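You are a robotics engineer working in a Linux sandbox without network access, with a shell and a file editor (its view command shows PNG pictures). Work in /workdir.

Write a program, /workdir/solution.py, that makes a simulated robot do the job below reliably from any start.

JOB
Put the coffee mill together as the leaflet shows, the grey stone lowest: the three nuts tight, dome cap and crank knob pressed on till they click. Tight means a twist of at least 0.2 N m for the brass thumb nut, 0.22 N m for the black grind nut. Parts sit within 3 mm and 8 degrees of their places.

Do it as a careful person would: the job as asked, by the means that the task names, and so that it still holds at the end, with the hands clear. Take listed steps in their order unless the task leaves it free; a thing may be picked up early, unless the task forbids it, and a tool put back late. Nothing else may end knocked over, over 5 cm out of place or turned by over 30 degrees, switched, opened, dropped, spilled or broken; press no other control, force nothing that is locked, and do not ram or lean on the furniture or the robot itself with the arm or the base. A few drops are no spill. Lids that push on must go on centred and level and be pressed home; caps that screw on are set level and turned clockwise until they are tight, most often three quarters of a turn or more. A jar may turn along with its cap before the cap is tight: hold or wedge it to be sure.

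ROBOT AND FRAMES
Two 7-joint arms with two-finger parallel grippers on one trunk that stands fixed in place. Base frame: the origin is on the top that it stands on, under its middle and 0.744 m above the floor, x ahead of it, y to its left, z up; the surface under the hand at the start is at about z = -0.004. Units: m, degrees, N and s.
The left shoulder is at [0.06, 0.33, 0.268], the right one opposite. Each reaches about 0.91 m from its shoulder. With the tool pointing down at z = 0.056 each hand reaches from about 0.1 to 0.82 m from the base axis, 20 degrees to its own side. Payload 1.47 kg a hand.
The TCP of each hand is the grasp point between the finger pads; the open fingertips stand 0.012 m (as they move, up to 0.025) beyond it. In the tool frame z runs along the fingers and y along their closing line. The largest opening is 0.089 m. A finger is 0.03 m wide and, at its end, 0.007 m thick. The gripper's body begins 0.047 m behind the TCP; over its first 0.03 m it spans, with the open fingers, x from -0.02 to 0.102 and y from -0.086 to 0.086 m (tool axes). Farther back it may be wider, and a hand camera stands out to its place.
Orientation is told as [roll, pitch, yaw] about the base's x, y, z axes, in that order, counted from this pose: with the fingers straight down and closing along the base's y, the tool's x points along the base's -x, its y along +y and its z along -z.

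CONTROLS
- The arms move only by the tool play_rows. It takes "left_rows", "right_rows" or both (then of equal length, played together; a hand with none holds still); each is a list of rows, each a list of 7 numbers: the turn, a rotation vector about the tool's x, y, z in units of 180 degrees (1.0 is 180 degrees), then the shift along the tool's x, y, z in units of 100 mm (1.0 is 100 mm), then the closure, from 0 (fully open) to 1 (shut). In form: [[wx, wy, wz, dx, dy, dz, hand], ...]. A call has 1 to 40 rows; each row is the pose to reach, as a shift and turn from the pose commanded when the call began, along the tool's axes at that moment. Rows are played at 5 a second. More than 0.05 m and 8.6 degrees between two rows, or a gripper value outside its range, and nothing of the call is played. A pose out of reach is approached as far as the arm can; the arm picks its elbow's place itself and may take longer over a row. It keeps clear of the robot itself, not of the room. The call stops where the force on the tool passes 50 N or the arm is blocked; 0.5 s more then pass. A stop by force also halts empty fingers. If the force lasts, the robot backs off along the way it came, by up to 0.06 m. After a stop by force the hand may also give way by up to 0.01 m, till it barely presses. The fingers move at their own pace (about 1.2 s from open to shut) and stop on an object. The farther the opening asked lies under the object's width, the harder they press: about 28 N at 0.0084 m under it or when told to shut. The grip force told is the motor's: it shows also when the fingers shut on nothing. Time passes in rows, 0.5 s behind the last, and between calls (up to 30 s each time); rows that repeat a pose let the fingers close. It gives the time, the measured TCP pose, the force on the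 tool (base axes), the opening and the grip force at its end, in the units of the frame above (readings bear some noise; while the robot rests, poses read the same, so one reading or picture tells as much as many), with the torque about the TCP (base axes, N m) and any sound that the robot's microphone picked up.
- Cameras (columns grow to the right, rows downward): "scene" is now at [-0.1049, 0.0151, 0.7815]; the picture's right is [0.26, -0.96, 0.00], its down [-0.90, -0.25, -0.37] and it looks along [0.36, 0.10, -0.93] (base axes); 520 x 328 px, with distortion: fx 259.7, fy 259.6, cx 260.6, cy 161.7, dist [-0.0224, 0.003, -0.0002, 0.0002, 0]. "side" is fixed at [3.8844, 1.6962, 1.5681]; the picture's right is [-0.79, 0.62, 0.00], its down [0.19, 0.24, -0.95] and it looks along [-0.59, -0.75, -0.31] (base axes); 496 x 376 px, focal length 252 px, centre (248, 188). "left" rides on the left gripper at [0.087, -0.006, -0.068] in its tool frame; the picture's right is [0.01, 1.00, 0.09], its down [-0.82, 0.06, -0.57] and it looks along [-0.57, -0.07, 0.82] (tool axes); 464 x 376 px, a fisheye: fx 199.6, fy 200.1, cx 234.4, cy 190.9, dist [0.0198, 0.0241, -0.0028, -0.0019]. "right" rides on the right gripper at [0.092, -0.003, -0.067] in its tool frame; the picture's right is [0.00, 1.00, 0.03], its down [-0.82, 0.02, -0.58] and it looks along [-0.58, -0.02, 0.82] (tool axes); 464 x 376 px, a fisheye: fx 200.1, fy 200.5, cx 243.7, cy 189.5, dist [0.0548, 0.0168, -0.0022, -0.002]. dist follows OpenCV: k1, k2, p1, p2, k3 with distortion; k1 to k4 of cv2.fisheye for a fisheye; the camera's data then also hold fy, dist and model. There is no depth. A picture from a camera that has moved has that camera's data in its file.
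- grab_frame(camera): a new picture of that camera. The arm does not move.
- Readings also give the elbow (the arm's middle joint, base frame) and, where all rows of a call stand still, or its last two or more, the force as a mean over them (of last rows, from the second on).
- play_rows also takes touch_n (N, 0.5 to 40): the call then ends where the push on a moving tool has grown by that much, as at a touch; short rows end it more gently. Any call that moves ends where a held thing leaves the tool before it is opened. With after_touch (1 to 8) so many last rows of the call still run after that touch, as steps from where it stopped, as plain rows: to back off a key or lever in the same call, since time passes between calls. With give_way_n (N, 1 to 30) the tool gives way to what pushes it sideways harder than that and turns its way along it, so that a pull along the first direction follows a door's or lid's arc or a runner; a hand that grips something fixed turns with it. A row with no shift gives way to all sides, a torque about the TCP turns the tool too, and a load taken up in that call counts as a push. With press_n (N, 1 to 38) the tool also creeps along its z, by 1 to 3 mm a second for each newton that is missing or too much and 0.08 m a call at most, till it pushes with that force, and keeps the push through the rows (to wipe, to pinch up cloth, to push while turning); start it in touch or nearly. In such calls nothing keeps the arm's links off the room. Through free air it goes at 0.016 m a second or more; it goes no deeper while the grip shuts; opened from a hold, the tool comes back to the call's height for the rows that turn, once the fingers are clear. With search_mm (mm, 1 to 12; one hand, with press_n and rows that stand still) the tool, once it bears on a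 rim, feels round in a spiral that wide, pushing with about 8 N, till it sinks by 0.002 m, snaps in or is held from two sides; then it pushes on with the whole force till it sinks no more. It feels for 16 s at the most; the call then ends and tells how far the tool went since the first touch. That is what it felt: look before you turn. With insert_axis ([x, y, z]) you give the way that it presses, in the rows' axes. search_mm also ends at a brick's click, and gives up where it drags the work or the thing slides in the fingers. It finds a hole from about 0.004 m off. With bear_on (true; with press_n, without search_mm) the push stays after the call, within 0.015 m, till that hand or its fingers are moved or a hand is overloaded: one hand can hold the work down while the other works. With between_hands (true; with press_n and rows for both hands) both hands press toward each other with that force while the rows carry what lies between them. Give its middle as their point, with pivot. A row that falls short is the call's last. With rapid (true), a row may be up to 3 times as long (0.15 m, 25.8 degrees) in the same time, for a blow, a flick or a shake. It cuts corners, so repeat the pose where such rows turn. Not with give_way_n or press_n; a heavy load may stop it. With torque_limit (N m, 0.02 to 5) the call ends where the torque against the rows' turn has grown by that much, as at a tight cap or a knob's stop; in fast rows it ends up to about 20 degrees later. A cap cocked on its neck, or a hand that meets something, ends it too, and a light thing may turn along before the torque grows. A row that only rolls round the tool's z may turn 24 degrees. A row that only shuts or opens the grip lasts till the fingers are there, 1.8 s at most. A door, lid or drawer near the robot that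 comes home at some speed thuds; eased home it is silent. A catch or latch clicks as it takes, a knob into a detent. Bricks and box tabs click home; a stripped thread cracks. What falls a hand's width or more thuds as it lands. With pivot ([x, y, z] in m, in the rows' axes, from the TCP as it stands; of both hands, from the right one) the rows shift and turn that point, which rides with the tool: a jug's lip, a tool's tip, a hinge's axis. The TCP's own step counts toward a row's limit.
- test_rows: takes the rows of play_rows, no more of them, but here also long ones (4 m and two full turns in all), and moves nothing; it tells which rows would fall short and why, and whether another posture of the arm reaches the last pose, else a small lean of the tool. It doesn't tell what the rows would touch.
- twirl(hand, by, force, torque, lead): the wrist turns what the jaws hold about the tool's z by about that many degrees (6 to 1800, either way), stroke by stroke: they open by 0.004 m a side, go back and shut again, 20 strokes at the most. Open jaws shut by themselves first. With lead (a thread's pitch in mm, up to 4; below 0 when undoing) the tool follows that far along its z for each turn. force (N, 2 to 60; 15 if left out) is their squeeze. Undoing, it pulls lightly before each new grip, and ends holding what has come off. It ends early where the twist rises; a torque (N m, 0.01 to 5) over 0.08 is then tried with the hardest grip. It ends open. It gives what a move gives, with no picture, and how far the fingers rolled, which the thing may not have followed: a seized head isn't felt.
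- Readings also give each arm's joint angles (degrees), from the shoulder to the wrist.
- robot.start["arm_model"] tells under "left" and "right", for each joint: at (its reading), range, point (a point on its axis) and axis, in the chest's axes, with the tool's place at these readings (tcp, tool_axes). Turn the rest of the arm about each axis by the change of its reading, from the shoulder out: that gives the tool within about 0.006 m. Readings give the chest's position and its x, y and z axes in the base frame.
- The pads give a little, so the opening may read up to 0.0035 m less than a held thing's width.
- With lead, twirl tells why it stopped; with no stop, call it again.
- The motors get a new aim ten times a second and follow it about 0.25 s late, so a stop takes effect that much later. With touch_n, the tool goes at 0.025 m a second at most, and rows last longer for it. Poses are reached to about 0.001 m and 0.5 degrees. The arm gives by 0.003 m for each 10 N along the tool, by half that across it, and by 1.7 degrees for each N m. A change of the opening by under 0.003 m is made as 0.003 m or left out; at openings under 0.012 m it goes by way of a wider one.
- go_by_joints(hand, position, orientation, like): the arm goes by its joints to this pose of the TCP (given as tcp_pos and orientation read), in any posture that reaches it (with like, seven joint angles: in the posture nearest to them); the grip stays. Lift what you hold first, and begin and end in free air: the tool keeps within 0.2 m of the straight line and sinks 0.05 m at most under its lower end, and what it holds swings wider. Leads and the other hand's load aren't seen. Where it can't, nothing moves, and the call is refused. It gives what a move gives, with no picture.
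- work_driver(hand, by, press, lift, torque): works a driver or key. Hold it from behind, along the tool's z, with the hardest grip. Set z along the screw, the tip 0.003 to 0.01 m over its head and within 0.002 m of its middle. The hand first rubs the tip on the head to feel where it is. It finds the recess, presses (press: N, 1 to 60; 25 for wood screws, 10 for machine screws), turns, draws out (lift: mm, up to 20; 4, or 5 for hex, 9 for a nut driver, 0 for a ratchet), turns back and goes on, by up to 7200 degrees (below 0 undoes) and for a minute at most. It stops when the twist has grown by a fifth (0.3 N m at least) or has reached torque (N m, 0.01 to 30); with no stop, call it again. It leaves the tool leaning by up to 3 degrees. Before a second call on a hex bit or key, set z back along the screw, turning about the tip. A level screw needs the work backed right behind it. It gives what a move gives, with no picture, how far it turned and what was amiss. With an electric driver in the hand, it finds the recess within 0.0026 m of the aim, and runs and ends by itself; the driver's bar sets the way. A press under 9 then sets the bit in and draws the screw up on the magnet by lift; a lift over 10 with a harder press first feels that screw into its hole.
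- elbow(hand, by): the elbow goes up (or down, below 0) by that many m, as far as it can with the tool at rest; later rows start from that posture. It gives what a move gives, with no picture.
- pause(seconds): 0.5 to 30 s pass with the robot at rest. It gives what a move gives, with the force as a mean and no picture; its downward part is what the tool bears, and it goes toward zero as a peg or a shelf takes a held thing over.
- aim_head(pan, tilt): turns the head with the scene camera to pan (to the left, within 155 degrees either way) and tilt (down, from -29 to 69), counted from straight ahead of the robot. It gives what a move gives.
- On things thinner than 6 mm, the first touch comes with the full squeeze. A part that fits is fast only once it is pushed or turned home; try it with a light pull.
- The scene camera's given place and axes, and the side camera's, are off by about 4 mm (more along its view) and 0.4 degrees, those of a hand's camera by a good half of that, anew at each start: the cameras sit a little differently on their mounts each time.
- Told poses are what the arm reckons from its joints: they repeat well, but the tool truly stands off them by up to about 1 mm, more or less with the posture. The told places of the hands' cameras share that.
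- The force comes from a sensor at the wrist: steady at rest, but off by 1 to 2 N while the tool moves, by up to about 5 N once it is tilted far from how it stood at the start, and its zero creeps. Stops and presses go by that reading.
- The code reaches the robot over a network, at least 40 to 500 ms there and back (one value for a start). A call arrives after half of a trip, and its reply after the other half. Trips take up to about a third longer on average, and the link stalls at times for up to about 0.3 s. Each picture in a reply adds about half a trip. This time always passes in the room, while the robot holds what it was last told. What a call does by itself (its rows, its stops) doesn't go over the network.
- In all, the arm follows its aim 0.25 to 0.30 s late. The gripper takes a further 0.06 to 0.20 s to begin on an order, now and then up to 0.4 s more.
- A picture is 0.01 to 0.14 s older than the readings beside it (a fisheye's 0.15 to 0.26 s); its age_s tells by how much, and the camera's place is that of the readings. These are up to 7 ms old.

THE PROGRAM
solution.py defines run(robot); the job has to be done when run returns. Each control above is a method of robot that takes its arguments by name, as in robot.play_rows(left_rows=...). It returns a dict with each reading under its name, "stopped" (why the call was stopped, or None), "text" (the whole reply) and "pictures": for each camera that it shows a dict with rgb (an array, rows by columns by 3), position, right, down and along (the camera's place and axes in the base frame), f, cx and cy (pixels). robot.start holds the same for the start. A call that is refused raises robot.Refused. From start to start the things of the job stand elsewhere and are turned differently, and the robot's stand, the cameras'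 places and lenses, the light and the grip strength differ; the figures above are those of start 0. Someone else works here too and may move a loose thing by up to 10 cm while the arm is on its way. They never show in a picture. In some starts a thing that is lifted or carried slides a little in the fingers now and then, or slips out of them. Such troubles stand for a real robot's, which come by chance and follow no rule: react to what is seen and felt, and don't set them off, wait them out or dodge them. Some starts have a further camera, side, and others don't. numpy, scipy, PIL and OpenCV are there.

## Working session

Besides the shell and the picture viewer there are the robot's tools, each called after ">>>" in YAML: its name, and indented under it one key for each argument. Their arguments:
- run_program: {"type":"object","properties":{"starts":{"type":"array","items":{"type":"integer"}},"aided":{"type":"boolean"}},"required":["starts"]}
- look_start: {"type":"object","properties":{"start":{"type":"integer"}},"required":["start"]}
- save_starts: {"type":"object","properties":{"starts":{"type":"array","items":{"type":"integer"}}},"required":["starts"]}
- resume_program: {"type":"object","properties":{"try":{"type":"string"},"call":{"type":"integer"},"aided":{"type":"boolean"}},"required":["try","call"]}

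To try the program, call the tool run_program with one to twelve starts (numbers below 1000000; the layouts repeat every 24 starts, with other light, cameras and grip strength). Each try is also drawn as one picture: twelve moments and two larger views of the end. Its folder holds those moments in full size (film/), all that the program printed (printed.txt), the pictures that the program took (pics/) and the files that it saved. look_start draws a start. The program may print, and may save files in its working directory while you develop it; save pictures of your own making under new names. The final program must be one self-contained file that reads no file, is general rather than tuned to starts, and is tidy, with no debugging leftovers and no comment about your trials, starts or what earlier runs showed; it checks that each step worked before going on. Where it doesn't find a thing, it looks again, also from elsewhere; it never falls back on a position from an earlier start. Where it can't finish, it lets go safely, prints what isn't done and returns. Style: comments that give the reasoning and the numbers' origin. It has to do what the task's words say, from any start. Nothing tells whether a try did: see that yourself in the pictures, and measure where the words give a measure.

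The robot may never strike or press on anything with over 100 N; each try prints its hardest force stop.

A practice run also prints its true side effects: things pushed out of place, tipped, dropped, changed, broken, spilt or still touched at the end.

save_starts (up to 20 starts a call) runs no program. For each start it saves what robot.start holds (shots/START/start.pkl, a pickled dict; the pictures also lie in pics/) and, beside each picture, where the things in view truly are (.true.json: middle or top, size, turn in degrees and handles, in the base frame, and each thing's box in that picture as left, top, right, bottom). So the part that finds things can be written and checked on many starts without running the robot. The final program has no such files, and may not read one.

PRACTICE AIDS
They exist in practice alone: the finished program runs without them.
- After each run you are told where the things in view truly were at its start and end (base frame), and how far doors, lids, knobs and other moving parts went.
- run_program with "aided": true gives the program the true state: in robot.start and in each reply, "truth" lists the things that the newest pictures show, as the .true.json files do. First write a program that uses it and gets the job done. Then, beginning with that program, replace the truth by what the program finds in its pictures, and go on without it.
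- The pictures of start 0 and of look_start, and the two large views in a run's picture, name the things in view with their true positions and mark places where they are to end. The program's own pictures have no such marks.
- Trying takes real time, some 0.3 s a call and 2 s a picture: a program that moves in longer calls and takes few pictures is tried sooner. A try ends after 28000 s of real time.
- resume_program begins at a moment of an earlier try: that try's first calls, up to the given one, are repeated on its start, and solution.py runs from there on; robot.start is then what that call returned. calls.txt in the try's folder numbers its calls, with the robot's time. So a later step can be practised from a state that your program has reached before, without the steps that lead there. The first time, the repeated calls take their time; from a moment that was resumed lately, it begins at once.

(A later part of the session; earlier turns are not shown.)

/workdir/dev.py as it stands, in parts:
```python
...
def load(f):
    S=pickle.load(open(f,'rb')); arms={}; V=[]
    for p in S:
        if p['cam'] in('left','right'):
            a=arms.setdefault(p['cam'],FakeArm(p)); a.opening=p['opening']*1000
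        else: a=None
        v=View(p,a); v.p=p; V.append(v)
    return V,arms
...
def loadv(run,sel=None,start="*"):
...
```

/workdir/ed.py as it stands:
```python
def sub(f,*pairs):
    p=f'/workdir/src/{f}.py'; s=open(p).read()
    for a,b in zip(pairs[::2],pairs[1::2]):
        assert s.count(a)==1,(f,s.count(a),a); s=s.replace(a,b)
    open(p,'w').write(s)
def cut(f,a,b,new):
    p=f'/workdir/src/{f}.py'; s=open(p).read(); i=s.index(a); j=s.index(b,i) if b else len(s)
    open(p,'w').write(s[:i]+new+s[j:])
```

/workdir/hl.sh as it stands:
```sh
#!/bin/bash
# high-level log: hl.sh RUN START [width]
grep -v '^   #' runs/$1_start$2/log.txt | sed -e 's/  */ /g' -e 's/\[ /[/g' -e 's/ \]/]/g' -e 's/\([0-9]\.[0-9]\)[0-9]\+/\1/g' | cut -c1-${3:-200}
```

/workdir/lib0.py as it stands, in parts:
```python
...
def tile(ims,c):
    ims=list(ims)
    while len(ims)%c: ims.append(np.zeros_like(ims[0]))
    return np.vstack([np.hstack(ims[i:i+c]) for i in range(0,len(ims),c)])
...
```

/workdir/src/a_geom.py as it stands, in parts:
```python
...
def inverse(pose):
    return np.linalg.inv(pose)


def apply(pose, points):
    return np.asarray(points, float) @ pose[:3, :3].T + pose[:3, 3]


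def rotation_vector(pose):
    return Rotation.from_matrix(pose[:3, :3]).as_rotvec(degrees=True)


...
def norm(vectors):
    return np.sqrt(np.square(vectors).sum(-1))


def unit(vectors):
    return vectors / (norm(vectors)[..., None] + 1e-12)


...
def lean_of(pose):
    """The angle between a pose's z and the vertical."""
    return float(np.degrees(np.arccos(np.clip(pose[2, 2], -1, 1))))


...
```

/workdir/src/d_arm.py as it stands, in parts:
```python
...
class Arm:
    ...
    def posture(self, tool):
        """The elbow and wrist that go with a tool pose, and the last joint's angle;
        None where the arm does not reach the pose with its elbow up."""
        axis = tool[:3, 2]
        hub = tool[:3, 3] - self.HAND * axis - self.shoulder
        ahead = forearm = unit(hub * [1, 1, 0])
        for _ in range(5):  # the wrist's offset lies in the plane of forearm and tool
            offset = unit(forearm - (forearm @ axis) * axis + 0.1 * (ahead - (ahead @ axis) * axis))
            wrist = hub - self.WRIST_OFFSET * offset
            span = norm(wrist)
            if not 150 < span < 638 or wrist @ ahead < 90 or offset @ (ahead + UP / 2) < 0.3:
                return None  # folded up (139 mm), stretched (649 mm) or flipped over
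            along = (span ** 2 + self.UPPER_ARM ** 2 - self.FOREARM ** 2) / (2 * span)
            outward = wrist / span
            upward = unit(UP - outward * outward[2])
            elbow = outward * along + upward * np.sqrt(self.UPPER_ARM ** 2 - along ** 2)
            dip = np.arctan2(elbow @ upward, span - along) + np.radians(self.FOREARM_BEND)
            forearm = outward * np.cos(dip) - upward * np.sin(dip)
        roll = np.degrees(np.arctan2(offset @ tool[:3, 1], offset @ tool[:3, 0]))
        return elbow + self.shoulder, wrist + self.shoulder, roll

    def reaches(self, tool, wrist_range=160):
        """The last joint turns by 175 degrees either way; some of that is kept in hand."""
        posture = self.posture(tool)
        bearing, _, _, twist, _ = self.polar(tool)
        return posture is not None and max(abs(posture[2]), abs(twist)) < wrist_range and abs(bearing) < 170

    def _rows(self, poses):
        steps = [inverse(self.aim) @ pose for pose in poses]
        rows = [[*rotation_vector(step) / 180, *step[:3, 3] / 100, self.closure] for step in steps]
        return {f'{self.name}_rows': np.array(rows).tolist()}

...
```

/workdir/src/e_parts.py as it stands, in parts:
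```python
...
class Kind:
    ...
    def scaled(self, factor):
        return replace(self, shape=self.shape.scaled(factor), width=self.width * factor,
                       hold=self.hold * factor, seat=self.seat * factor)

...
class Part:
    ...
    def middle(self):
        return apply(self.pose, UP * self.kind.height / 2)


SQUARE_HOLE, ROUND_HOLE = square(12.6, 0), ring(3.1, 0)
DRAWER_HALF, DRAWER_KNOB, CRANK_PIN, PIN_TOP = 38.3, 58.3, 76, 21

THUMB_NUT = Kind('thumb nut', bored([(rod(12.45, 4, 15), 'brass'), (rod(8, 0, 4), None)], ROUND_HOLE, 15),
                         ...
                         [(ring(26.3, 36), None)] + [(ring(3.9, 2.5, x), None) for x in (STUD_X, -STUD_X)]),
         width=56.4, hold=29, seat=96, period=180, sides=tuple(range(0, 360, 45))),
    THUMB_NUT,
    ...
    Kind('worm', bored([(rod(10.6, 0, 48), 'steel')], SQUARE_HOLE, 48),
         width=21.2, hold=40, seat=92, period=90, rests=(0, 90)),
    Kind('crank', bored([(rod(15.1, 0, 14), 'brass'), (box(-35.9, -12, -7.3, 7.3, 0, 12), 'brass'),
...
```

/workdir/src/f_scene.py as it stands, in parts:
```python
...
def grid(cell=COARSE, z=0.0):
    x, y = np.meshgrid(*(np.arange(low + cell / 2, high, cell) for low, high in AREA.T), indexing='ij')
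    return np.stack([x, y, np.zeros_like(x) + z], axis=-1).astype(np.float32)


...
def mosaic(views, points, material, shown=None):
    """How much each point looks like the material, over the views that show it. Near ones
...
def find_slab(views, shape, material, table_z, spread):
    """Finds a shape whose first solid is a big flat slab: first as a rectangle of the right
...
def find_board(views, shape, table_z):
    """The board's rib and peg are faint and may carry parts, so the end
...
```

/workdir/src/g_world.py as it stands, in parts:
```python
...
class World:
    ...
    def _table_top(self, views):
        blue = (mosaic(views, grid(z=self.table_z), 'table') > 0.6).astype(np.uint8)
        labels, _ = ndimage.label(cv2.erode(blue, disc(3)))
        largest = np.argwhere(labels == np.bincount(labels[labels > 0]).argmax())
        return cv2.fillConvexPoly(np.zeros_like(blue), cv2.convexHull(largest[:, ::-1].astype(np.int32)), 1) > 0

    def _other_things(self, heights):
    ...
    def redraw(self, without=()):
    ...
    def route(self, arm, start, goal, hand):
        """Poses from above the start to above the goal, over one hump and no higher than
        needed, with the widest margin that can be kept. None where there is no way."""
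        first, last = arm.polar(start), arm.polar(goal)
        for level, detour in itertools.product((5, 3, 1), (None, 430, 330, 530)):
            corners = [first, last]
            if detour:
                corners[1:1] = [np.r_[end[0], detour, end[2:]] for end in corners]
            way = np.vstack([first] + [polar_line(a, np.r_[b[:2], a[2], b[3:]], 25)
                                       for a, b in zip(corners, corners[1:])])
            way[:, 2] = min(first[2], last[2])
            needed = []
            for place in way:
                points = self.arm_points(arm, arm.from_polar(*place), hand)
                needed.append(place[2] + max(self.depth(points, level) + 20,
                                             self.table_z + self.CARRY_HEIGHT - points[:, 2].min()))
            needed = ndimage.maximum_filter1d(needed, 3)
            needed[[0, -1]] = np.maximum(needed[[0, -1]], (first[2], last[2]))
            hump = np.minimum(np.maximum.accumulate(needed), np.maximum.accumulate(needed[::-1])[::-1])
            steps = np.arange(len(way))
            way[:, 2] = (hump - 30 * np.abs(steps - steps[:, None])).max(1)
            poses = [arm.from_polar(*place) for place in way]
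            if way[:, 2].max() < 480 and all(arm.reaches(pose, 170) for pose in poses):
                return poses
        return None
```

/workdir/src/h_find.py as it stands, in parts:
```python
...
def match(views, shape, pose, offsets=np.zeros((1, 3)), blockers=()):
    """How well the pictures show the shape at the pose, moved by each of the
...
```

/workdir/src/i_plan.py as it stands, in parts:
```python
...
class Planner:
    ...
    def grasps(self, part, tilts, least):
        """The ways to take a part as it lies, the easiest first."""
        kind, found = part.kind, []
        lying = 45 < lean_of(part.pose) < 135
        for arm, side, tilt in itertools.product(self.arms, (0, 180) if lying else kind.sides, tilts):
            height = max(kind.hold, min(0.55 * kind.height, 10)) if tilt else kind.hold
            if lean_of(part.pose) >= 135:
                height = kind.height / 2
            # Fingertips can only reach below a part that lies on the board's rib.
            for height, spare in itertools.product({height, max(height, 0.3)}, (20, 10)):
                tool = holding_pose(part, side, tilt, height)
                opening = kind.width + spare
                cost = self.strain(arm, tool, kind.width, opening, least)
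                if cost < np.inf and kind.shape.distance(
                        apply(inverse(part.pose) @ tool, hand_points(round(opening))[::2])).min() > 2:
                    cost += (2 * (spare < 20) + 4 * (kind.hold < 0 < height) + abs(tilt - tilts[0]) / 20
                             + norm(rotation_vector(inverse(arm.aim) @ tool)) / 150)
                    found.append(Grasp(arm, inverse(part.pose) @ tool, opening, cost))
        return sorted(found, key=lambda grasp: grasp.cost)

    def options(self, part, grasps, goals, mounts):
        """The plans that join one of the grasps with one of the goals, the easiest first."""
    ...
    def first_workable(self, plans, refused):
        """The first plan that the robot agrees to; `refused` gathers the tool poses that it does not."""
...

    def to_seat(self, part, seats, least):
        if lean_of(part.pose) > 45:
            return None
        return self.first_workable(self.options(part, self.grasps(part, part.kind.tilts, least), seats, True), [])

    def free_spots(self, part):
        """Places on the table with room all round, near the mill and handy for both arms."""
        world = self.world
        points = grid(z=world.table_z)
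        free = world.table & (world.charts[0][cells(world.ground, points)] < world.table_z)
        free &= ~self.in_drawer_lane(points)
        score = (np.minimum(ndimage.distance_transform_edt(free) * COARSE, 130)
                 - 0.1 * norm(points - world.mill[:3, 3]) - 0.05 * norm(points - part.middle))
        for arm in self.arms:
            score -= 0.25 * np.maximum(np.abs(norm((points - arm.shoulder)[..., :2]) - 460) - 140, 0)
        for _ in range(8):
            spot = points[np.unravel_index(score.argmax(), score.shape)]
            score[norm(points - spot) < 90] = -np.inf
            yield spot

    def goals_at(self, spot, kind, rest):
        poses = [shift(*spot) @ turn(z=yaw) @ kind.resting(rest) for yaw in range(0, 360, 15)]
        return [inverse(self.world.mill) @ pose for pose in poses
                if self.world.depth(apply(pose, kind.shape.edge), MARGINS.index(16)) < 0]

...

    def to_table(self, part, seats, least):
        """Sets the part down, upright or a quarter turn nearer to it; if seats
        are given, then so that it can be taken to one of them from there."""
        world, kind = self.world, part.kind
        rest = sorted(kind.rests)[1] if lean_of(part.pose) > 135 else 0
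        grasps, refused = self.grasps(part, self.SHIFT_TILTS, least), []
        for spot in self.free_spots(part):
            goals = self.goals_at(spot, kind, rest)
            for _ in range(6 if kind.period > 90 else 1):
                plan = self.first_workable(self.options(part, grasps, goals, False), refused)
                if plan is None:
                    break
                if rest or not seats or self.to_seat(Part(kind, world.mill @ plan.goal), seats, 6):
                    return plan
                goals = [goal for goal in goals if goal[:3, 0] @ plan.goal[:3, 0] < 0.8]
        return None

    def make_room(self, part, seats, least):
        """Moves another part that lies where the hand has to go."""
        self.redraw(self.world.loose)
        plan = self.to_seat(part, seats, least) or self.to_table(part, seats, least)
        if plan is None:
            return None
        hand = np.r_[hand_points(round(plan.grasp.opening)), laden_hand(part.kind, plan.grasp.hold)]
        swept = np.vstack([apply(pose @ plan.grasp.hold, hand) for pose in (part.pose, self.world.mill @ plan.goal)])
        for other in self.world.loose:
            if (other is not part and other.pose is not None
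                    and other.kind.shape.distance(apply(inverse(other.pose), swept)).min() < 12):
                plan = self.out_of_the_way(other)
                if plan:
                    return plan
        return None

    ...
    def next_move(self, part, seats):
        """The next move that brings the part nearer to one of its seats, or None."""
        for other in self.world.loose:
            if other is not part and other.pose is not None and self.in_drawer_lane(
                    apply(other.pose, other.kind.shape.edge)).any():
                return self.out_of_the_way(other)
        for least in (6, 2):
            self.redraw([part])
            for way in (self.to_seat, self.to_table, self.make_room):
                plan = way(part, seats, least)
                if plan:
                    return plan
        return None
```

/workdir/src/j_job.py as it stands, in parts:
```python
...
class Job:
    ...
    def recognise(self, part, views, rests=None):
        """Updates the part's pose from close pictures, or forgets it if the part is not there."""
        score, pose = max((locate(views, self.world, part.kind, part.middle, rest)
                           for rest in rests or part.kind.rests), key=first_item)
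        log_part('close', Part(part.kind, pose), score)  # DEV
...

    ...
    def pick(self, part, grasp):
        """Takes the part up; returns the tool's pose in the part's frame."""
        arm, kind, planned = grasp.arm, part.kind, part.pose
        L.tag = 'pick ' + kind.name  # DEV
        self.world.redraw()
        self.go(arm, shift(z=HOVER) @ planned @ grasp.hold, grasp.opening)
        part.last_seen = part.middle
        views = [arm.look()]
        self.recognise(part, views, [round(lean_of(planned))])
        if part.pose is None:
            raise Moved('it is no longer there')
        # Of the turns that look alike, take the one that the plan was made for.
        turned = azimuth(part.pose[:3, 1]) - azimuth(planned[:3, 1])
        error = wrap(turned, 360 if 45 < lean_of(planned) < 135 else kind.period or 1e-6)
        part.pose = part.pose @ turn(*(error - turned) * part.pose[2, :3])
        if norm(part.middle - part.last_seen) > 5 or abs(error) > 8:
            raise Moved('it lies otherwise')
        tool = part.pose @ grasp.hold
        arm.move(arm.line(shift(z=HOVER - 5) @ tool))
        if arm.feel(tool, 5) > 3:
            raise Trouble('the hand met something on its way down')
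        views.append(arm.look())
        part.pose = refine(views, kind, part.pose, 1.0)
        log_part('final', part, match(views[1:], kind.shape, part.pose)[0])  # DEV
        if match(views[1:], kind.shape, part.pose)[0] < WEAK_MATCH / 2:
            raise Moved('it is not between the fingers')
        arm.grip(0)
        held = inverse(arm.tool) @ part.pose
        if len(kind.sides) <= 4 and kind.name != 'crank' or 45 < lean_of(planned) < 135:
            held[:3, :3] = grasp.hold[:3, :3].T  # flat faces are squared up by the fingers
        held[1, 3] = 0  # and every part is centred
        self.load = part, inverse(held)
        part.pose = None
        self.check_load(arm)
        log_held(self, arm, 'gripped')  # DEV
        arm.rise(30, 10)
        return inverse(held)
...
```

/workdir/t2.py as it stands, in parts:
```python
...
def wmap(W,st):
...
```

```bash
cd /workdir && python - <<'E'
from ed import *
sub('d_arm',"150 < span < 638","150 < span < 644")
sub('e_parts',"sides=tuple(range(0, 360, 45))),","sides=tuple(range(0, 360, 45)), tilts=(33,)),")
sub('e_parts',"width=21.2, hold=40,","width=21.2, hold=41,")
cut('i_plan',"    def to_seat(self","    def free_spots",'''    def onward(self, part, seats, least):
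        """Takes an upright part to one of its seats, and turns any other a quarter turn nearer to upright."""
        nearer = [rest for rest in part.kind.rests if rest < part.rest]
        if nearer:
            return self.to_table(part, (), least, max(nearer))
        return self.first_workable(self.options(part, self.grasps(part, part.kind.tilts, least), seats, True), [])

''')
cut('i_plan',"    def to_table(self","    def make_room",'''    def to_table(self, part, seats, least, rest=None):
        """Sets the part down elsewhere; if seats are given, then so that it can go onward from there."""
        world, kind = self.world, part.kind
        rest = part.rest if rest is None else rest
        grasps, refused = self.grasps(part, self.SHIFT_TILTS, least), []
        for spot in self.free_spots(part):
            goals = self.goals_at(spot, kind, rest)
            for _ in range(6 if kind.period > 90 or rest else 1):
                plan = self.first_workable(self.options(part, grasps, goals, False), refused)
                if plan is None:
                    break
                if not seats or self.onward(Part(kind, world.mill @ plan.goal), seats, 2):
                    return plan
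                goals = [goal for goal in goals if goal[:3, 1] @ plan.goal[:3, 1] < 0.8]
        return None

''')
sub('i_plan',"plan = self.to_seat(part, seats, least) or","plan = self.onward(part, seats, least) or")
sub('i_plan',"(self.to_seat, self.to_table, self.make_room)","(self.onward, self.to_table, self.make_room)")
sub('i_plan',"lying = 45 < lean_of(part.pose) < 135","lying = part.rest % 180")
sub('i_plan',"if lean_of(part.pose) >= 135:","if part.rest == 180:")
sub('e_parts',"""        return apply(self.pose, UP * self.kind.height / 2)
""","""        return apply(self.pose, UP * self.kind.height / 2)

    @property
    def rest(self):
        return min(self.kind.rests, key=lambda rest: abs(rest - lean_of(self.pose)))
""")
sub('j_job',"self.recognise(part, views, [round(lean_of(planned))])","self.recognise(part, views, [part.rest])")
sub('j_job',"360 if 45 < lean_of(planned) < 135 else","360 if part.rest % 180 else")
sub('j_job',"or 45 < lean_of(planned) < 135:","or part.rest % 180:")
E
time timeout 500 python t4.py 100 104 113
```

```text
crank>T r c1 t-0, drawer>T l c0 t0, drawer r c2, grey s l c0, sleeve l c0, white  l c0, casing r c1, hopper l c0, thumb  l c1, thumb >T r c2 t-0, thumb >T l c5 t-55, thumb  l c0, worm r c2, crank l c1, washer l c4, spacer l c1, grind >T r c2 t25, grind  l c1, cap r c2, knob>T l c5 t15, knob>T l c2 t25, knob r c0, ['stroke r130', 'stroke r130', 'stroke l280']
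drawer r c1, grey s l c1, sleeve r c0, white  r c3, casing r c1, hopper l c2, thumb >T r c3 t15, thumb  l c1, thumb  l c3, worm r c1, crank l c2, washer r c5, spacer l c2, grind  r c1, cap r c1, knob>T r c6 t-45, knob l c0, ['stroke l130', 'stroke l130', 'stroke l280']
thumb >T r c15 t-25, drawer>T l c1 t15, drawer r c1, grey s l c1, sleeve r c0, white  l c1, casing l c0, hopper l c2, thumb  l c1, thumb  r c0, worm l c0, crank l c1, washer l c5, spacer l c1, grind  l c1, cap l c1, knob>T l c2 t25, knob r c0, ['stroke l130', 'stroke l110', 'stroke l280']
real	0m15.675s
user	0m15.777s
sys	0m0.096s
```

>>> run_program:
  starts: [109]
  aided: true

```text
start 109: the program ran to its end; ended at 836 s after 494 calls; force stops 0; side effects: none; picture: runs/025_start109/film.png
truly, at the start (base frame, m): grounds drawer middle [0.449, 0.181, 0.012], turned 174.0 degrees; grey bed stone middle [0.362, 0.251, 0.004], turned 77.0 degrees; white runner stone middle [0.251, 0.25, 0.004], turned -66.0 degrees; square drive sleeve middle [0.242, -0.075, 0.042], turned 142.0 degrees; stone casing middle [0.406, 0.327, 0.014], turned -112.0 degrees; copper hopper middle [0.548, 0.433, 0.014], turned -83.0 degrees; feed worm middle [0.379, 0.443, 0.02], turned 173.0 degrees; mill crank middle [0.291, 0.379, 0.006], turned -77.0 degrees; thrust washer middle [0.224, -0.138, 0.013], turned -83.0 degrees; red spacer middle [0.219, 0.16, 0.002], turned -18.0 degrees; brass thumb nut middle [0.38, -0.213, 0.003], turned 147.0 degrees; brass thumb nut middle [0.448, -0.195, 0.003], turned 64.0 degrees; black grind nut middle [0.398, -0.304, 0.002], turned -38.0 degrees; dome cap middle [0.609, -0.18, 0.004], turned -12.0 degrees; crank knob middle [0.46, -0.083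, 0.009], turned -127.0 degrees; parts board middle [0.219, -0.184, 0.009], turned -96.0 degrees
truly, at the end (base frame, m): grounds drawer middle [0.449, 0.181, 0.012], turned 174.0 degrees; grey bed stone middle [0.362, 0.251, 0.004], turned 77.0 degrees; white runner stone middle [0.251, 0.25, 0.004], turned -66.0 degrees; square drive sleeve middle [0.242, -0.075, 0.042], turned 142.0 degrees; stone casing middle [0.406, 0.327, 0.014], turned -112.0 degrees; copper hopper middle [0.548, 0.433, 0.014], turned -83.0 degrees; feed worm middle [0.379, 0.443, 0.02], turned 173.0 degrees; mill crank middle [0.291, 0.379, 0.006], turned -77.0 degrees; thrust washer middle [0.224, -0.138, 0.013], turned -83.0 degrees; red spacer middle [0.219, 0.16, 0.002], turned -18.0 degrees; brass thumb nut middle [0.38, -0.213, 0.003], turned 147.0 degrees; brass thumb nut middle [0.448, -0.195, 0.003], turned 64.0 degrees; black grind nut middle [0.398, -0.304, 0.002], turned -38.0 degrees; dome cap middle [0.609, -0.18, 0.004], turned -12.0 degrees; crank knob middle [0.46, -0.083, 0.009], turned -127.0 degrees
Stopped at the drawer: it was not found. Not done: drawer, grey stone, sleeve, white stone, casing, hopper, thumb nut, thumb nut, worm, crank, washer, spacer, grind nut, cap, knob.
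```

```bash
cd /workdir && ./hl.sh 025 109 220 | head -80
```

```text
slab [0.2 0.5 0.0 0.0 0.1 0.1]
 test left [-40.0 376.8 221.2 -115. 0.] 18 left hand would fall short: row 15, 16, 17, 18 (row 15: joint 2, 7 at its end (1 is at the shoulder); short by 0.0 m and 22.0 degrees; another posture of the arm reaches the las
 test left [-40.0 376.8 221.2 -135. -0.] 18 left hand would fall short: row 14, 15, 16, 18 (row 14: joint 2, 7 at its end (1 is at the shoulder); short by 0.0 m and 13.0 degrees; another posture of the arm reaches the la
 test left [-40.0 376.8 221.2 -155. -0.] 18 left hand would fall short: row 13, 14, 18 (row 13: joint 2, 7 at its end (1 is at the shoulder); short by 0.0 m and 7.0 degrees; another posture of the arm reaches the last po
calibrate [2.4 0.0 0. 0.5 0.0] [1.9 -0.6 -1.0 -0.0 0.1 -0.2 0.2 -0.2 0. 0.0 -0. -0.0] [3.3 0.3 1.1 0.0 0.1 0.0 -0.2 0.2 0. 0.2 -0.0 0.0] [0.4 0.4 5. 0.0 0. 0.0 0.0 0.0 0.0 0.0 0.0 0.4 0.4 0.6 0.0 0.0 0.0]
slab [0.7 0.7 0.3 0.4 0.4 0.4]
board 0.7 [np.float32(34.9), np.float32(6.2)]
seen hopper 0.3 [235. -141. 21.] err[-312.9 -574.0 7.4] yaw -13 lean 0/0
seen drawer 0.1 [292. 18. 20.] err[-153.5 -154.0 7.9] yaw -13 lean 0/0
seen crank 0.1 [174. -266. 14.] err[-117.3 -621.4 7.9] yaw 168 lean 0/0
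seen casing 0.1 [125. -308. 24.] err[-280.5 -635.4 10.0] yaw 110 lean 90/0
seen grey stone 0.1 [405. -309. 3.] err[43.0 -559.6 -0.5] yaw 29 lean 0/0
seen white stone 0.0 [117. -373. 3.] err[-133.6 -623.3 -0.5] yaw 28 lean 0/0
seen grind nut 0.5 [399. -305. 2.] err[1.1 -0.7 -0.0] yaw 38 lean 0/0
seen knob 0.3 [460. -84. 8.] err[0.1 -1.3 -1.0] yaw -178 lean 78/78
seen thumb nut 0.7 [380. -214. 3.] err[0.2 -0.6 -0.0] yaw -147 lean 0/0
seen thumb nut 0.6 [449. -195. 3.] err[0.7 -0.2 -0.0] yaw -64 lean 0/0
seen washer 0.8 [225. -138. 13.] err[0.5 -0.1 -0.0] yaw 83 lean 0/0
seen worm 0.1 [-8. -309. 19.] err[-386.6 -751.7 -0.5] yaw 3 lean 0/0
seen spacer 0.2 [451. -93. 3.] err[231.9 -252.7 1.4] yaw 164 lean 90/0
seen cap 0.5 [610. -180. 3.] err[0.9 0.2 -0.5] yaw 12 lean 0/0
seen sleeve 0.3 [242. -74. 42.] err[0.4 0.6 -0.0] yaw 1 lean 0/0
guess hopper 0.1 [223. -263. 21.] err[-324.5 -696.3 7.4] yaw -11 lean 0/0
guess drawer 0.1 [292. 18. 20.] err[-153.5 -154.0 7.9] yaw -13 lean 0/0
guess crank 0.1 [195. -93. 14.] err[-99.4 -495.1 7.9] yaw -21 lean 0/0
guess casing 0.1 [125. -308. 24.] err[-280.5 -635.4 10.0] yaw 110 lean 90/0
guess grey stone 0.1 [458. -88. 3.] err[96.3 -339.3 -0.5] yaw 37 lean 0/0
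guess white stone 0.0 [117. -373. 3.] err[-133.6 -623.3 -0.5] yaw 28 lean 0/0
guess knob 0.3 [460. -84. 8.] err[0.1 -1.3 -1.0] yaw -178 lean 78/78
close knob 0.2 [459. -84. 8.] err[-0.6 -1.0 -1.0] yaw -179 lean 78/78
guess worm 0.1 [-8. -309. 19.] err[-386.6 -751.7 -0.5] yaw 3 lean 0/0
close worm 0.0 None 
guess worm 0.1 [-21. -336. 6.] err[-400.4 -779.1 -13.9] yaw -9 lean 90/0
guess spacer 0.2 [333. 21. 61.] err[113.5 -138.8 59.4] yaw 18 lean 0/0
close spacer 0.3 [342. 17. 115.] err[123.4 -143.1 113.0] yaw 18 lean 0/0
guess cap 0.5 [610. -180. 3.] err[0.9 0.2 -0.5] yaw 12 lean 0/0
close cap 0.4 [609. -180. 3.] err[0.3 -0.4 -0.5] yaw 12 lean 0/0
guess sleeve 0.3 [242. -74. 42.] err[0.4 0.6 -0.0] yaw 1 lean 0/0
close sleeve 0.3 [242. -75. 42.] err[0.2 -0.0 -0.0] yaw 4 lean 0/0
STATE call 226 mounted 0 t331.5 r436 cpu204
TROUBLE find drawer Trouble('there is no clear way')
guess drawer 0.1 [281. 12. 20.] err[-157.6 -169.0 7.9] yaw -86 lean 0/0
close drawer 0.1 [286. 13. 20.] err[-153.2 -168.6 7.9] yaw -86 lean 0/0
guess drawer 0.0 [241. -254. 20.] err[-210.0 -445.0 7.9] yaw 172 lean 0/0
TROUBLE confirm drawer Trouble('it was not found')
TROUBLE find drawer Trouble('there is no clear way')
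TROUBLE find drawer Trouble('there is no clear way')
guess drawer 0.1 [280. 12. 20.] err[-159.1 -169.3 7.9] yaw -87 lean 0/0
close drawer 0.1 [286. 13. 20.] err[-153.3 -168.6 7.9] yaw -86 lean 0/0
guess drawer 0.0 [237. -125. 20.] err[-211.4 -296.2 7.9] yaw 2 lean 0/0
TROUBLE confirm drawer Trouble('it was not found')
guess drawer 0.1 [295. 21. 20.] err[-151.5 -150.3 7.9] yaw -9 lean 0/0
close drawer 0.1 [285. 16. 20.] err[-154.4 -166.5 7.9] yaw -92 lean 0/0
guess drawer 0.0 [237. -123. 20.] err[-210.8 -294.1 7.9] yaw 1 lean 0/0
TROUBLE confirm drawer Trouble('it was not found')
END scale 1.0 drawer [-101, 97, 1] -3; grey stone [-166, 6, 1] -10; white stone [-160, -104, 1] 27; sleeve [165, -98, 9] -35; casing [-244, 47, 1] -19; hopper [-357, 184, 1] 10; worm [-359, 15, 1] -4; crank [-291, -70, 1
```

```bash
cd /workdir && cat dev.py t2.py sh.py; grep -n "test left" runs/025_start109/log.txt | cut -c1-400; grep -n -B6 -m1 "test left" runs/025_start109/log.txt | cut -c1-330
```

```text
import sys; sys.path.insert(0,'/workdir/src'); sys.path.insert(0,'/workdir')
from c_view import *
import pickle, lib0, time
from lib0 import wr,tile
np.set_printoptions(suppress=True,linewidth=170,precision=2)
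class FakeArm:
    def __init__(s,p):
        T=np.eye(4); T[:3,:3]=p['R']; T[:3,3]=p['tcp']*1000
        s.told_mount=inverse(T)@View(p).told; s.mount=s.told_mount.copy(); s.opening=88.8
def load(f):
    S=pickle.load(open(f,'rb')); arms={}; V=[]
    for p in S:
        if p['cam'] in('left','right'):
            a=arms.setdefault(p['cam'],FakeArm(p)); a.opening=p['opening']*1000
        else: a=None
        v=View(p,a); v.p=p; V.append(v)
    return V,arms
def gam(im,g=.65): return ((im/255)**g*255).astype(np.uint8)
def overlay(view,items,n=390,pad=1.25,full=False):
    """items: (shape,to_camera,blockers)"""
    tr=[trace(view,*it) for it in items]; px=np.vstack([t.pixels for t in tr]+[np.zeros((0,2))])
    if full or len(px)<2: c=np.array(view.rgb.shape[1::-1])/2; h=c[0]
    else: c=(px.min(0)+px.max(0))/2; h=max((px.max(0)-px.min(0)).max()/2*pad,14)
    k=n/2/h; M=np.array([[k,0,n/2-k*c[0]],[0,k,n/2-k*c[1]]])
    im=gam(cv2.warpAffine(view.rgb,M,(n,n),flags=cv2.INTER_CUBIC))
    m=cv2.warpAffine(view.valid,M,(n,n),flags=0); im[(m>0)&(cv2.erode(m,np.ones((3,3)))==0)]=(0,0,255)
    for q in px: cv2.circle(im,tuple(((q*k+M[:,2])*16).round().astype(int)),16,(0,255,0),-1,cv2.LINE_AA,4)
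    return im
def label(im,t):
    im=np.ascontiguousarray(im)
    for i,l in enumerate(t.split('\n')):
        cv2.putText(im,l,(2,12+13*i),0,0.42,(0,0,0),3); cv2.putText(im,l,(2,12+13*i),0,0.42,(255,255,0),1)
    return im
def fitdims(make,sights,d0,spread,reaches=(4,3,3,2,2,1.5,1.5,1.5)):
    """make(d)->Shape; sights(values,shape); fits dims + pose. dims by edge-normal displacement."""
    names=list(d0); d=np.array([d0[k] for k in names],float); dd0=d.copy(); spread=np.array(spread,float); values=np.zeros(len(spread))
    from scipy.spatial import cKDTree
    for reach in reaches:
        shape=make(**dict(zip(names,d))); D=[]
        for i in range(len(d)):
            e=d.copy(); e[i]+=0.02; s2=make(**dict(zip(names,e)))
            f=lambda s:np.c_[s.edge,np.abs(s.tangent)*30,(s.face_a+s.face_b)*30]
            j=cKDTree(f(s2)).query(f(shape))[1]; m=s2.edge[j]-shape.edge; m-=shape.tangent*(m*shape.tangent).sum(1)[:,None]; m[norm(m)>0.06]=0; D.append(m)
        normal=np.diag(np.r_[spread**-2,np.ones(len(d))/9]); gradient=-np.r_[values/spread**2,(d-dd0)/9]; res=[]
        nudged=[sights(values+s,shape) for s in np.diag(spread*.01)]
        for k,(view,sh,tc,bl) in enumerate(sights(values,shape)):
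            found=trace(view,sh,tc,bl)
            if len(found.index)<4: continue
            offset,strength=nearest_edges(view,found,reach); E=sh.edge[found.index]
            moved=np.array([apply(o[k][2],E) for o in nudged]+[apply(tc,E+m[found.index]) for m in D])
            rates=((view.project(moved)-found.pixels)*found.normals).sum(2).T/np.r_[spread*.01,np.full(len(d),.02)]
            w=found.weights*strength/(1+(offset/(.35*reach))**2)/.16
            normal=normal+rates.T@(rates*w[:,None]); gradient=gradient+rates.T@(w*offset); res.append(np.median(abs(offset[strength>.5])))
        st=np.linalg.solve(normal,gradient); values+=st[:len(values)]; d+=st[len(values):]
    se=np.sqrt(np.diag(np.linalg.inv(normal)))
    print(' pose',values,'res',np.array(res)); print('  ',', '.join(f'{k}={v:.2f}({e:.2f})' for k,v,e in zip(names,d,se[len(values):])))
    return values,dict(zip(names,d))
class A: pass
def loadv(run,sel=None,start="*"):
    import glob
    f=open(glob.glob(f'/workdir/runs/{run:03d}_start{start}/views.pkl')[0],'rb'); V=[]; arms={}; i=-1
    while True:
        try: d=pickle.load(f); i+=1
        except EOFError: break
        if sel is not None and i not in sel: V.append(None); continue
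        a=arms.setdefault(d['arm'],A()); a.name=d['arm']; a.told_mount=d['told_mount']; a.mount=d['mount']; a.opening=d['opening']; T=d['told']
        a.outward=1 if a.name=='left' else -1; a.shoulder=np.array([60,330.*a.outward,268])
        v=View(dict(rgb=d['rgb'],right=T[:3,0],down=T[:3,1],along=T[:3,2],position=T[:3,3]/1000,f=d['focal'][0],fy=d['focal'][1],cx=d['centre'][0],cy=d['centre'][1],dist=d['dist'][:4],model='fisheye'),a); v.d=d; v.number=i; V.append(v)
    return V,arms
def plane(v,P,w,h,res,grid=10):
    a=np.arange(-w/2,w/2-1e-6,res); b=np.arange(-h/2,h/2-1e-6,res); X=np.stack(np.broadcast_arrays(a[None],-b[:,None],0),-1)
    im=gam(sample(v.rgb,v.pixels(apply(P,X)),cv2.INTER_CUBIC)).copy()
    if grid:
      for x in range(-400,401,grid):
        for y in range(-400,401,grid): cv2.circle(im,(int((x+w/2)/res),int((y+h/2)/res)),1 if x*y else 2,(0,255,0),-1)
    return im
NAMES={'grounds drawer':'drawer','grey bed stone':'grey stone','white runner stone':'white stone','square drive sleeve':'sleeve','stone casing':'casing','copper hopper':'hopper','feed worm':'worm','mill crank':'crank','thrust washer':'washer','red spacer':'spacer','brass thumb nut':'thumb nut','black grind nut':'grind nut','dome cap':'cap','crank knob':'knob'}
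def true_pose(t,kind):
    p=kind.shape.points; mid=(p.min(0)+p.max(0))/2
    return shift(*np.array(t['centre'])*1000)@turn(z=t['yaw']+(180 if t['tilt']>20 else 0))@turn(y=t['tilt'])@shift(*-mid)
from t1 import *
col=lambda H: cv2.applyColorMap(np.clip((H+30)*.75,0,255).astype(np.uint8),cv2.COLORMAP_TURBO)[...,::-1].copy()
def wmap(W,st):
    im=col(W.charts[0]); t=W.table[cells(W.table,grid(FINE))]; im[t&(W.charts[0]<-20)]=(70,70,70)
    for t in lib0.truth_of(st%24):
        i,j=cells(W.ground,np.array(t['centre'])*1000); cv2.circle(im,(int(j),int(i)),3,(255,255,255),-1)
    return cv2.resize(im[::-1,::-1][:640,80:880],None,fx=.65,fy=.65,interpolation=cv2.INTER_AREA)
if __name__=='__main__':
  ims=[]
  for st in (100,104,113):
    V,arms=loadv(23,start=st); A_=list(arms.values())
    q,M,s=find_slab(V[::2],BODY,'dark',-4,(15,15,4,5,.04))
    s=calibrate(nearest_views(V[::2],M[:3,3],8),A_,M,s,{a:{100:-8,104:-6,113:-7.5}[st]+192*s for a in A_})
    W=World(V,A_[0].mill,s); W.board=find_board(V[::2],BOARD.scaled(s),W.table_z); W.redraw(); ims.append(wmap(W,st)); print(W.table_z,s)
  wr('v/a.png',tile(ims,3))
from dev import *
import sys
run=int(sys.argv[1]); sel=eval(sys.argv[2]); sel=list(sel); crop=len(sys.argv)>3 and sys.argv[3]=='c'
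V,_=loadv(run,sel,sys.argv[4] if len(sys.argv)>4 else '*')
f=lambda im: cv2.resize(im[110:330,100:372],None,fx=1.4,fy=1.4,interpolation=cv2.INTER_CUBIC) if crop else cv2.resize(im,None,fx=.82,fy=.82,interpolation=cv2.INTER_AREA)
wr('v/a.png',tile([label(f(gam(V[i].rgb)),f"{i} {V[i].d['tag']}") for i in sel if i<len(V)],min(4,len(sel))))
100:   test left [ -40.08  376.85  221.29 -115.      0.  ] 18 left hand would fall short: row 15, 16, 17, 18 (row 15: joint 2, 7 at its end (1 is at the shoulder); short by 0.004 m and 22.0 degrees; another posture of the arm reaches the last pose)
101:   test left [ -40.08  376.85  221.29 -135.     -0.  ] 18 left hand would fall short: row 14, 15, 16, 18 (row 14: joint 2, 7 at its end (1 is at the shoulder); short by 0.002 m and 13.0 degrees; another posture of the arm reaches the last pose)
102:   test left [ -40.08  376.85  221.29 -155.     -0.  ] 18 left hand would fall short: row 13, 14, 18 (row 13: joint 2, 7 at its end (1 is at the shoulder); short by 0.002 m and 7.0 degrees; another posture of the arm reaches the last pose)
94-   #142 t171.8 r130 play_rows {'right_rows': 1} p[348.3  87.1 230.9] o[   0.1    0.1 -149.9] w0.0 g20.5 F[0.3 0.2 0. ] T[-0.03  0.03 -0.01] j[36, 8, 21, 108, -3, 65, 28] 
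95-   #143 t172.7 r131 go_by_joints {'position': [0.35, 0.09, 0.23], 'orientation': [0.0, 0.0, -150.0]} p[348.3  87.1 231. ] o[   0.1    0.1 -149.9] w0.0 g20.9 F[0.1 0.2 0. ] T[-0.03  0.01 -0.01] j[36, 8, 21, 108, -3, 65, 28] 
96-   #144 t175.1 r132 play_rows {'right_rows': 12, 'touch_n': 3} p[348.7  87.3 212. ] o[   0.1    0.  -149.9] w0.0 g21.0 F[-0.3 -0.2  0.9] T[-0.05 -0.01  0.  ] j[36, 8, 21, 110, -4, 62, 28] stopped in row 9 (right hand): the force on the tool changed by as much as was asked; the commanded pose now lies on the row's line, as far
97-   #145 t176.2 r133 play_rows {'right_rows': 2} p[348.3  87.  236.4] o[   0.1    0.1 -149.9] w0.0 g20.4 F[ 0.2  0.3 -0.2] T[-0.05  0.02 -0.01] j[36, 7, 21, 107, -3, 66, 28] 
98-   #146 t185.7 r139 play_rows {'right_rows': 40} p[ 300.4 -685.6  269. ] o[ -0.1  -0.2 121.2] w0.0 g20.8 F[-0.1  0.1  0. ] T[-0.02 -0.01 -0.01] j[-22, -10, -32, 120, -6, 70, 8] 
99-   #147 t188.2 r141 play_rows {'right_rows': 5} p[ 204.4 -725.1  419.1] o[  0.1   0.1 110.2] w0.0 g20.6 F[ 0.1 -0.3  0.1] T[ 0.05  0.01 -0.01] j[-27, -11, -37, 95, -7, 94, 6] 
100:   test left [ -40.08  376.85  221.29 -115.      0.  ] 18 left hand would fall short: row 15, 16, 17, 18 (row 15: joint 2, 7 at its end (1 is at the shoulder); short by 0.004 m and 22.0 degrees; another posture of the arm reaches the last pose)
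```

```bash
cd /workdir && python - <<'E'
import pickle,re,numpy as np
s=pickle.load(open('shots/13/start.pkl','rb'))
for n in('left','right'):
    m=s['arm_model'][n]; print(n,[j['range'] for j in m['joints']] if 'joints' in m else m)
k=0
for l in open('runs/025_start109/log.txt'):
    m=re.match(r'   #(\d+) t(\S+) r\S+ (\w+) (\{.*?\}) p\[(.*?)\] o\[(.*?)\].*j(\[.*?\])',l)
    if m and int(m[1])<226:
        p=np.array(m[5].split(),float); j=eval(m[7])
        if 'left_rows' in l: a='L'
        elif 'right_rows' in l: a='R'
        if m[3]=='go_by_joints' or (int(m[1])<110 and k%2==0) or ": 40}" in l:
            o=p[:2]-[60,330 if a=='L' else -330]; b=np.degrees(np.arctan2(o[1],o[0])); yaw=float(m[6].split()[2])
            print(m[1],m[2],a,m[3][:2],f'b{b:.0f} r{np.hypot(*o):.0f} z{p[2]:.0f} tw{(yaw-b)%360-180:.0f}',j)
        k+=1
E
```

```text
left {'at': [61.88, -41.07, -35.25, 126.98, -22.27, 88.47, -145.59], 'range': [[-175.0, 175.0], [-116.0, 118.0], [-175.0, 175.0], [-3.0, 181.0], [-175.0, 175.0], [-95.0, 178.0], [-175.0, 175.0]], 'point': [[0.06, 0.33, 0.0], [0.06, 0.33, 0.0], [-0.0307, 0.4998, 0.2209], [0.0112, 0.4856, 0.2491], [0.3118, 0.3153, 0.3123], [0.3118, 0.3153, 0.3123], [0.3746, 0.2722, 0.2154]], 'axis': [[0.0, 0.0, -1.0], [0.882, 0.4713, 0.0], [0.3097, -0.5795, -0.7539], [0.5152, 0.7686, -0.3792], [-0.8247, 0.565, 0.0248], [0.5652, 0.825, -0.0004], [-0.0013, 0.0014, 1.0]], 'slides': [False, False, False, False, False, False, False], 'tcp': [0.3748, 0.272, 0.0656], 'tool_axes': [[-1.0, 0.0001, -0.0013], [0.0001, 1.0, -0.0014], [0.0013, -0.0014, -1.0]]}
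right {'at': [27.62, 3.73, 8.97, 94.31, -0.59, 82.01, -143.35], 'range': [[-175.0, 175.0], [-116.0, 118.0], [-175.0, 175.0], [-3.0, 181.0], [-175.0, 175.0], [-95.0, 178.0], [-175.0, 175.0]], 'point': [[0.06, -0.33, 0.0], [0.06, -0.33, 0.0], [0.0769, -0.3212, 0.2924], [0.119, -0.2899, 0.289], [0.4002, -0.0816, 0.3181], [0.4002, -0.0816, 0.3181], [0.4611, -0.0363, 0.2211]], 'axis': [[0.0, 0.0, 1.0], [-0.4636, 0.8861, 0.0], [0.0577, 0.0302, 0.9979], [-0.5958, 0.8031, 0.0102], [0.7945, 0.5912, -0.1392], [-0.597, 0.8023, -0.0001], [-0.0001, -0.0002, -1.0]], 'slides': [False, False, False, False, False, False, False], 'tcp': [0.4611, -0.0363, 0.0713], 'tool_axes': [[-1.0, -0.0001, 0.0001], [-0.0001, 1.0, -0.0002], [-0.0001, -0.0002, -1.0]]}
5 3.7 L pl b-19 r259 z412 tw-161 [69, -47, -26, 119, -19, 104, -134]
7 8.6 R go b56 r710 z420 tw-66 [12, -12, -2, 98, 0, 94, 0]
9 15.9 L go b-56 r710 z420 tw66 [11, -13, -1, 99, 0, 94, 0]
11 21.9 L pl b42 r499 z340 tw-0 [-14, -16, -25, 122, -11, 48, 8]
17 28.0 L pl b14 r500 z340 tw0 [0, -15, -13, 123, -5, 47, 4]
23 34.1 L pl b-14 r500 z340 tw0 [14, -15, 0, 123, 0, 47, 0]
29 40.2 L pl b-42 r500 z340 tw-0 [27, -15, 14, 123, 5, 47, -4]
35 47.0 L pl b-65 r250 z339 tw0 [47, -71, 9, 153, 14, 73, -14]
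41 53.0 L pl b-20 r249 z340 tw-0 [19, -70, 0, 154, 1, 71, -1]
47 59.1 L pl b30 r250 z340 tw-0 [-12, -71, -9, 153, -15, 73, 14]
53 65.2 L pl b85 r250 z339 tw0 [-46, -75, -17, 152, -30, 80, 31]
59 70.9 L pl b70 r420 z421 tw0 [-22, -12, -42, 94, -8, 95, 7]
63 75.5 R pl b-42 r540 z340 tw-0 [-13, -8, -27, 115, -5, 47, 4]
69 81.6 R pl b-14 r540 z340 tw0 [0, -7, -13, 115, -2, 47, 2]
75 87.8 R pl b14 r541 z340 tw-0 [13, -7, 1, 115, 0, 47, 0]
81 93.9 R pl b42 r540 z340 tw0 [26, -7, 15, 115, 2, 47, -2]
87 100.6 R pl b65 r290 z340 tw-0 [47, -61, 11, 150, 16, 66, -14]
93 106.6 R pl b20 r290 z340 tw0 [19, -60, 1, 151, 1, 64, -1]
99 112.7 R pl b-30 r290 z340 tw-0 [-12, -61, -11, 150, -16, 66, 14]
105 119.0 R pl b-85 r291 z340 tw0 [-44, -67, -22, 149, -33, 74, 30]
109 134.7 R pl b22 r456 z221 tw-88 [4, -2, 21, 121, -6, 62, 93]
111 138.7 R go b55 r507 z222 tw-115 [22, 9, 35, 109, -6, 64, 119]
116 143.6 R go b55 r508 z221 tw-65 [29, 4, 38, 120, -38, 57, 98]
121 149.2 R go b55 r507 z221 tw25 [26, 9, 32, 109, -5, 64, -21]
126 154.9 R go b55 r507 z221 tw115 [15, 24, 36, 93, 12, 82, -123]
131 159.6 R go b55 r508 z221 tw115 [28, 4, 36, 117, -26, 57, -93]
136 166.5 R go b55 r507 z221 tw-25 [36, 24, 20, 86, 0, 89, 25]
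143 172.7 R go b55 r507 z231 tw-25 [36, 8, 21, 108, -3, 65, 28]
146 185.7 R pl b-56 r429 z269 tw-3 [-22, -10, -32, 120, -6, 70, 8]
154 198.3 L go b-40 r377 z221 tw-25 [49, -36, -14, 160, 12, 30, -39]
159 203.1 L go b-40 r377 z221 tw25 [28, -18, 11, 136, 4, 62, 22]
164 208.8 L go b-40 r377 z222 tw115 [6, -5, 47, 123, -20, 80, 134]
169 213.4 L go b-40 r377 z222 tw115 [12, -22, 17, 142, 30, 60, 87]
174 220.3 L go b-40 r377 z221 tw-25 [24, -2, 20, 119, -6, 82, -19]
181 226.5 L go b-40 r377 z230 tw-20 [23, -19, 16, 135, 5, 63, -25]
186 263.0 L go b-44 r506 z162 tw-16 [27, 0, 17, 138, 22, 20, -36]
191 268.7 L go b-53 r563 z162 tw83 [50, 23, 14, 101, -34, 63, 111]
196 278.9 L go b-59 r404 z215 tw89 [52, -9, 19, 130, -24, 65, 112]
202 285.9 L go b-49 r412 z162 tw-12 [58, -6, -10, 135, -1, 51, -10]
207 292.4 L go b-41 r682 z158 tw-19 [44, 30, -5, 96, 21, 32, -36]
210 302.6 L pl b39 r493 z294 tw-5 [3, -4, -41, 111, -2, 65, -4]
214 315.3 R go b13 r501 z158 tw17 [14, 0, -1, 139, 23, 19, -37]
219 324.6 R go b55 r314 z141 tw-24 [33, -25, 22, 155, 12, 50, 15]
224 330.3 R go b55 r314 z142 tw66 [48, -24, 6, 155, 4, 48, -68]
```

```bash
cd /workdir && python - <<'E'
from ed import *
sub('g_world',"""        largest = np.argwhere(labels == np.bincount(labels[labels > 0]).argmax())
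        return cv2.fillConvexPoly(np.zeros_like(blue), cv2.convexHull(largest[:, ::-1].astype(np.int32)), 1) > 0
""","""        sizes = np.bincount(labels[labels > 0])
        patches = np.argwhere(sizes[labels] > sizes.max() / 10)  # the things on it cut it up
        return cv2.fillConvexPoly(np.zeros_like(blue), cv2.convexHull(patches[:, ::-1].astype(np.int32)), 1) > 0
""","""            if way[:, 2].max() < 480 and all(arm.reaches(pose, 170) for pose in poses):
""","""            if way[:, 2].max() < 480 and all(arm.reaches(pose, 174) for pose in poses[1:]):
""")
sub('d_arm',"wrist @ ahead < 90","wrist @ ahead < 65","""        steps = [inverse(self.aim) @ pose for pose in poses]
        rows = [[*rotation_vector(step) / 180, *step[:3, 3] / 100, self.closure] for step in steps]
""","""        rows, last = [], np.zeros(3)
        for step in inverse(self.aim) @ poses:
            short = rotation_vector(step)  # past half a turn it flips, and is carried on the long way
            last = min(short, short - 360 * unit(short), key=lambda vector: norm(vector - last))
            rows.append([*last / 180, *step[:3, 3] / 100, self.closure])
""")
E
cat > t5.py <<'E'
from t2 import *
V,arms=loadv(25,range(32)); V=V[:32]; A_=list(arms.values())
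q,M,s=find_slab(V[::2],BODY,'dark',-4,(15,15,4,5,.04))
W=World(V,M,s); W.board=find_board(V[::2],BOARD.scaled(s),W.table_z); W.redraw()
b=mosaic(V[::2],grid(z=W.table_z),'table'); b=cv2.resize((b*255).astype(np.uint8),None,fx=2,fy=2)[::-1,::-1][:640,80:880]
a=wmap(W,109); wr('v/a.png',tile([a,cv2.resize(np.dstack([b]*3),a.shape[1::-1])],2))
E
python t5.py
```

```text
slab [0.26 0.52 0.06 0.04 0.16 0.16]
slab [0.69 0.7  0.31 0.39 0.4  0.4 ]
board 0.6992159903099883 [np.float32(28.988134), np.float32(6.2224116)]
```

View /workdir/v/a.png

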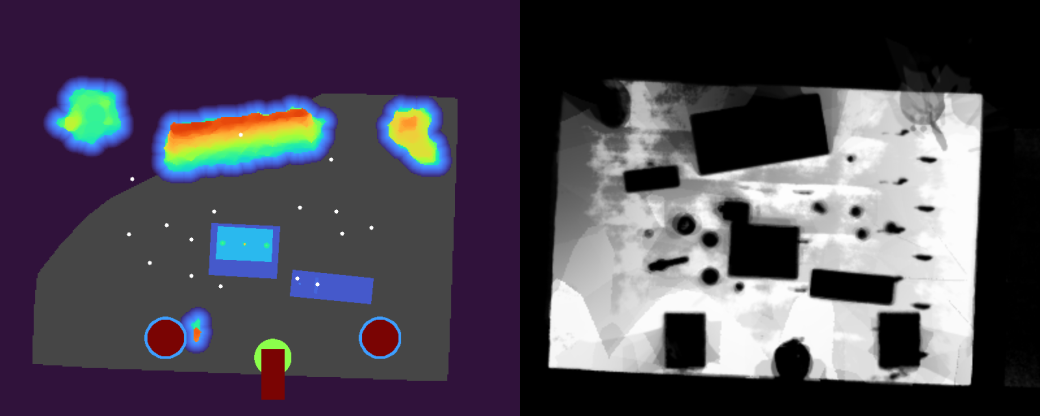

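```bash
cd /workdir && cat > t5.py <<'E'
from t2 import *
V,arms=loadv(25,range(32))
ims=[]
for i in (0,4,14,16): ims.append(cv2.resize(V[i].rgb,None,fx=.8,fy=.8))
for i in (0,4,14,16): ims.append(cv2.resize(np.dstack([(V[i].table*200*V[i].valid+50*V[i].valid).astype(np.uint8)]*3),None,fx=.8,fy=.8))
wr('v/a.png',tile(ims,4))
for v in V[:32:2]:
    c=v.colour; b=(v.valid > 0) & (c[..., 0] < -0.12) & (c[..., 1] > c[..., 0] + 0.04); print(np.median(c[b],axis=0),b.sum(), np.median(c[150:200,200:260].reshape(-1,3),axis=0))
E
python t5.py
```

```text
[-0.13  0.02 -0.21] 103 [0.06 0.02 0.45]
[-0.13 -0.01  0.  ] 4178 [-0.08 -0.03  0.2 ]
[-0.14  0.    0.  ] 3062 [ 0.26 -0.09  0.66]
[-0.14 -0.01  0.  ] 5501 [-0.07 -0.01  0.12]
[-0.28 -0.02  0.  ] 71656 [-0.3  -0.02 -0.02]
[-0.3  -0.01  0.  ] 85989 [-0.26 -0.   -0.27]
[-0.25 -0.06  0.  ] 73390 [-0.26 -0.06  0.03]
[-0.23 -0.09  0.  ] 47184 [-0.19 -0.06  0.15]
[-0.32 -0.01  0.  ] 25680 [-0.09 -0.23  0.22]
[-0.29 -0.04  0.  ] 47176 [-0.3  -0.04 -0.04]
[-0.27 -0.07  0.  ] 58242 [-0.27 -0.06  0.04]
[-0.26 -0.07  0.  ] 67344 [-0.28 -0.09 -0.15]
[-0.27 -0.06  0.  ] 64116 [-0.25 -0.07  0.07]
[-0.26 -0.1   0.  ] 75721 [-0.24 -0.11 -0.04]
[-0.3  -0.04  0.  ] 57376 [-0.32 -0.04 -0.07]
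[-0.35  0.01  0.  ] 26177 [ 0.07 -0.17 -0.04]
```

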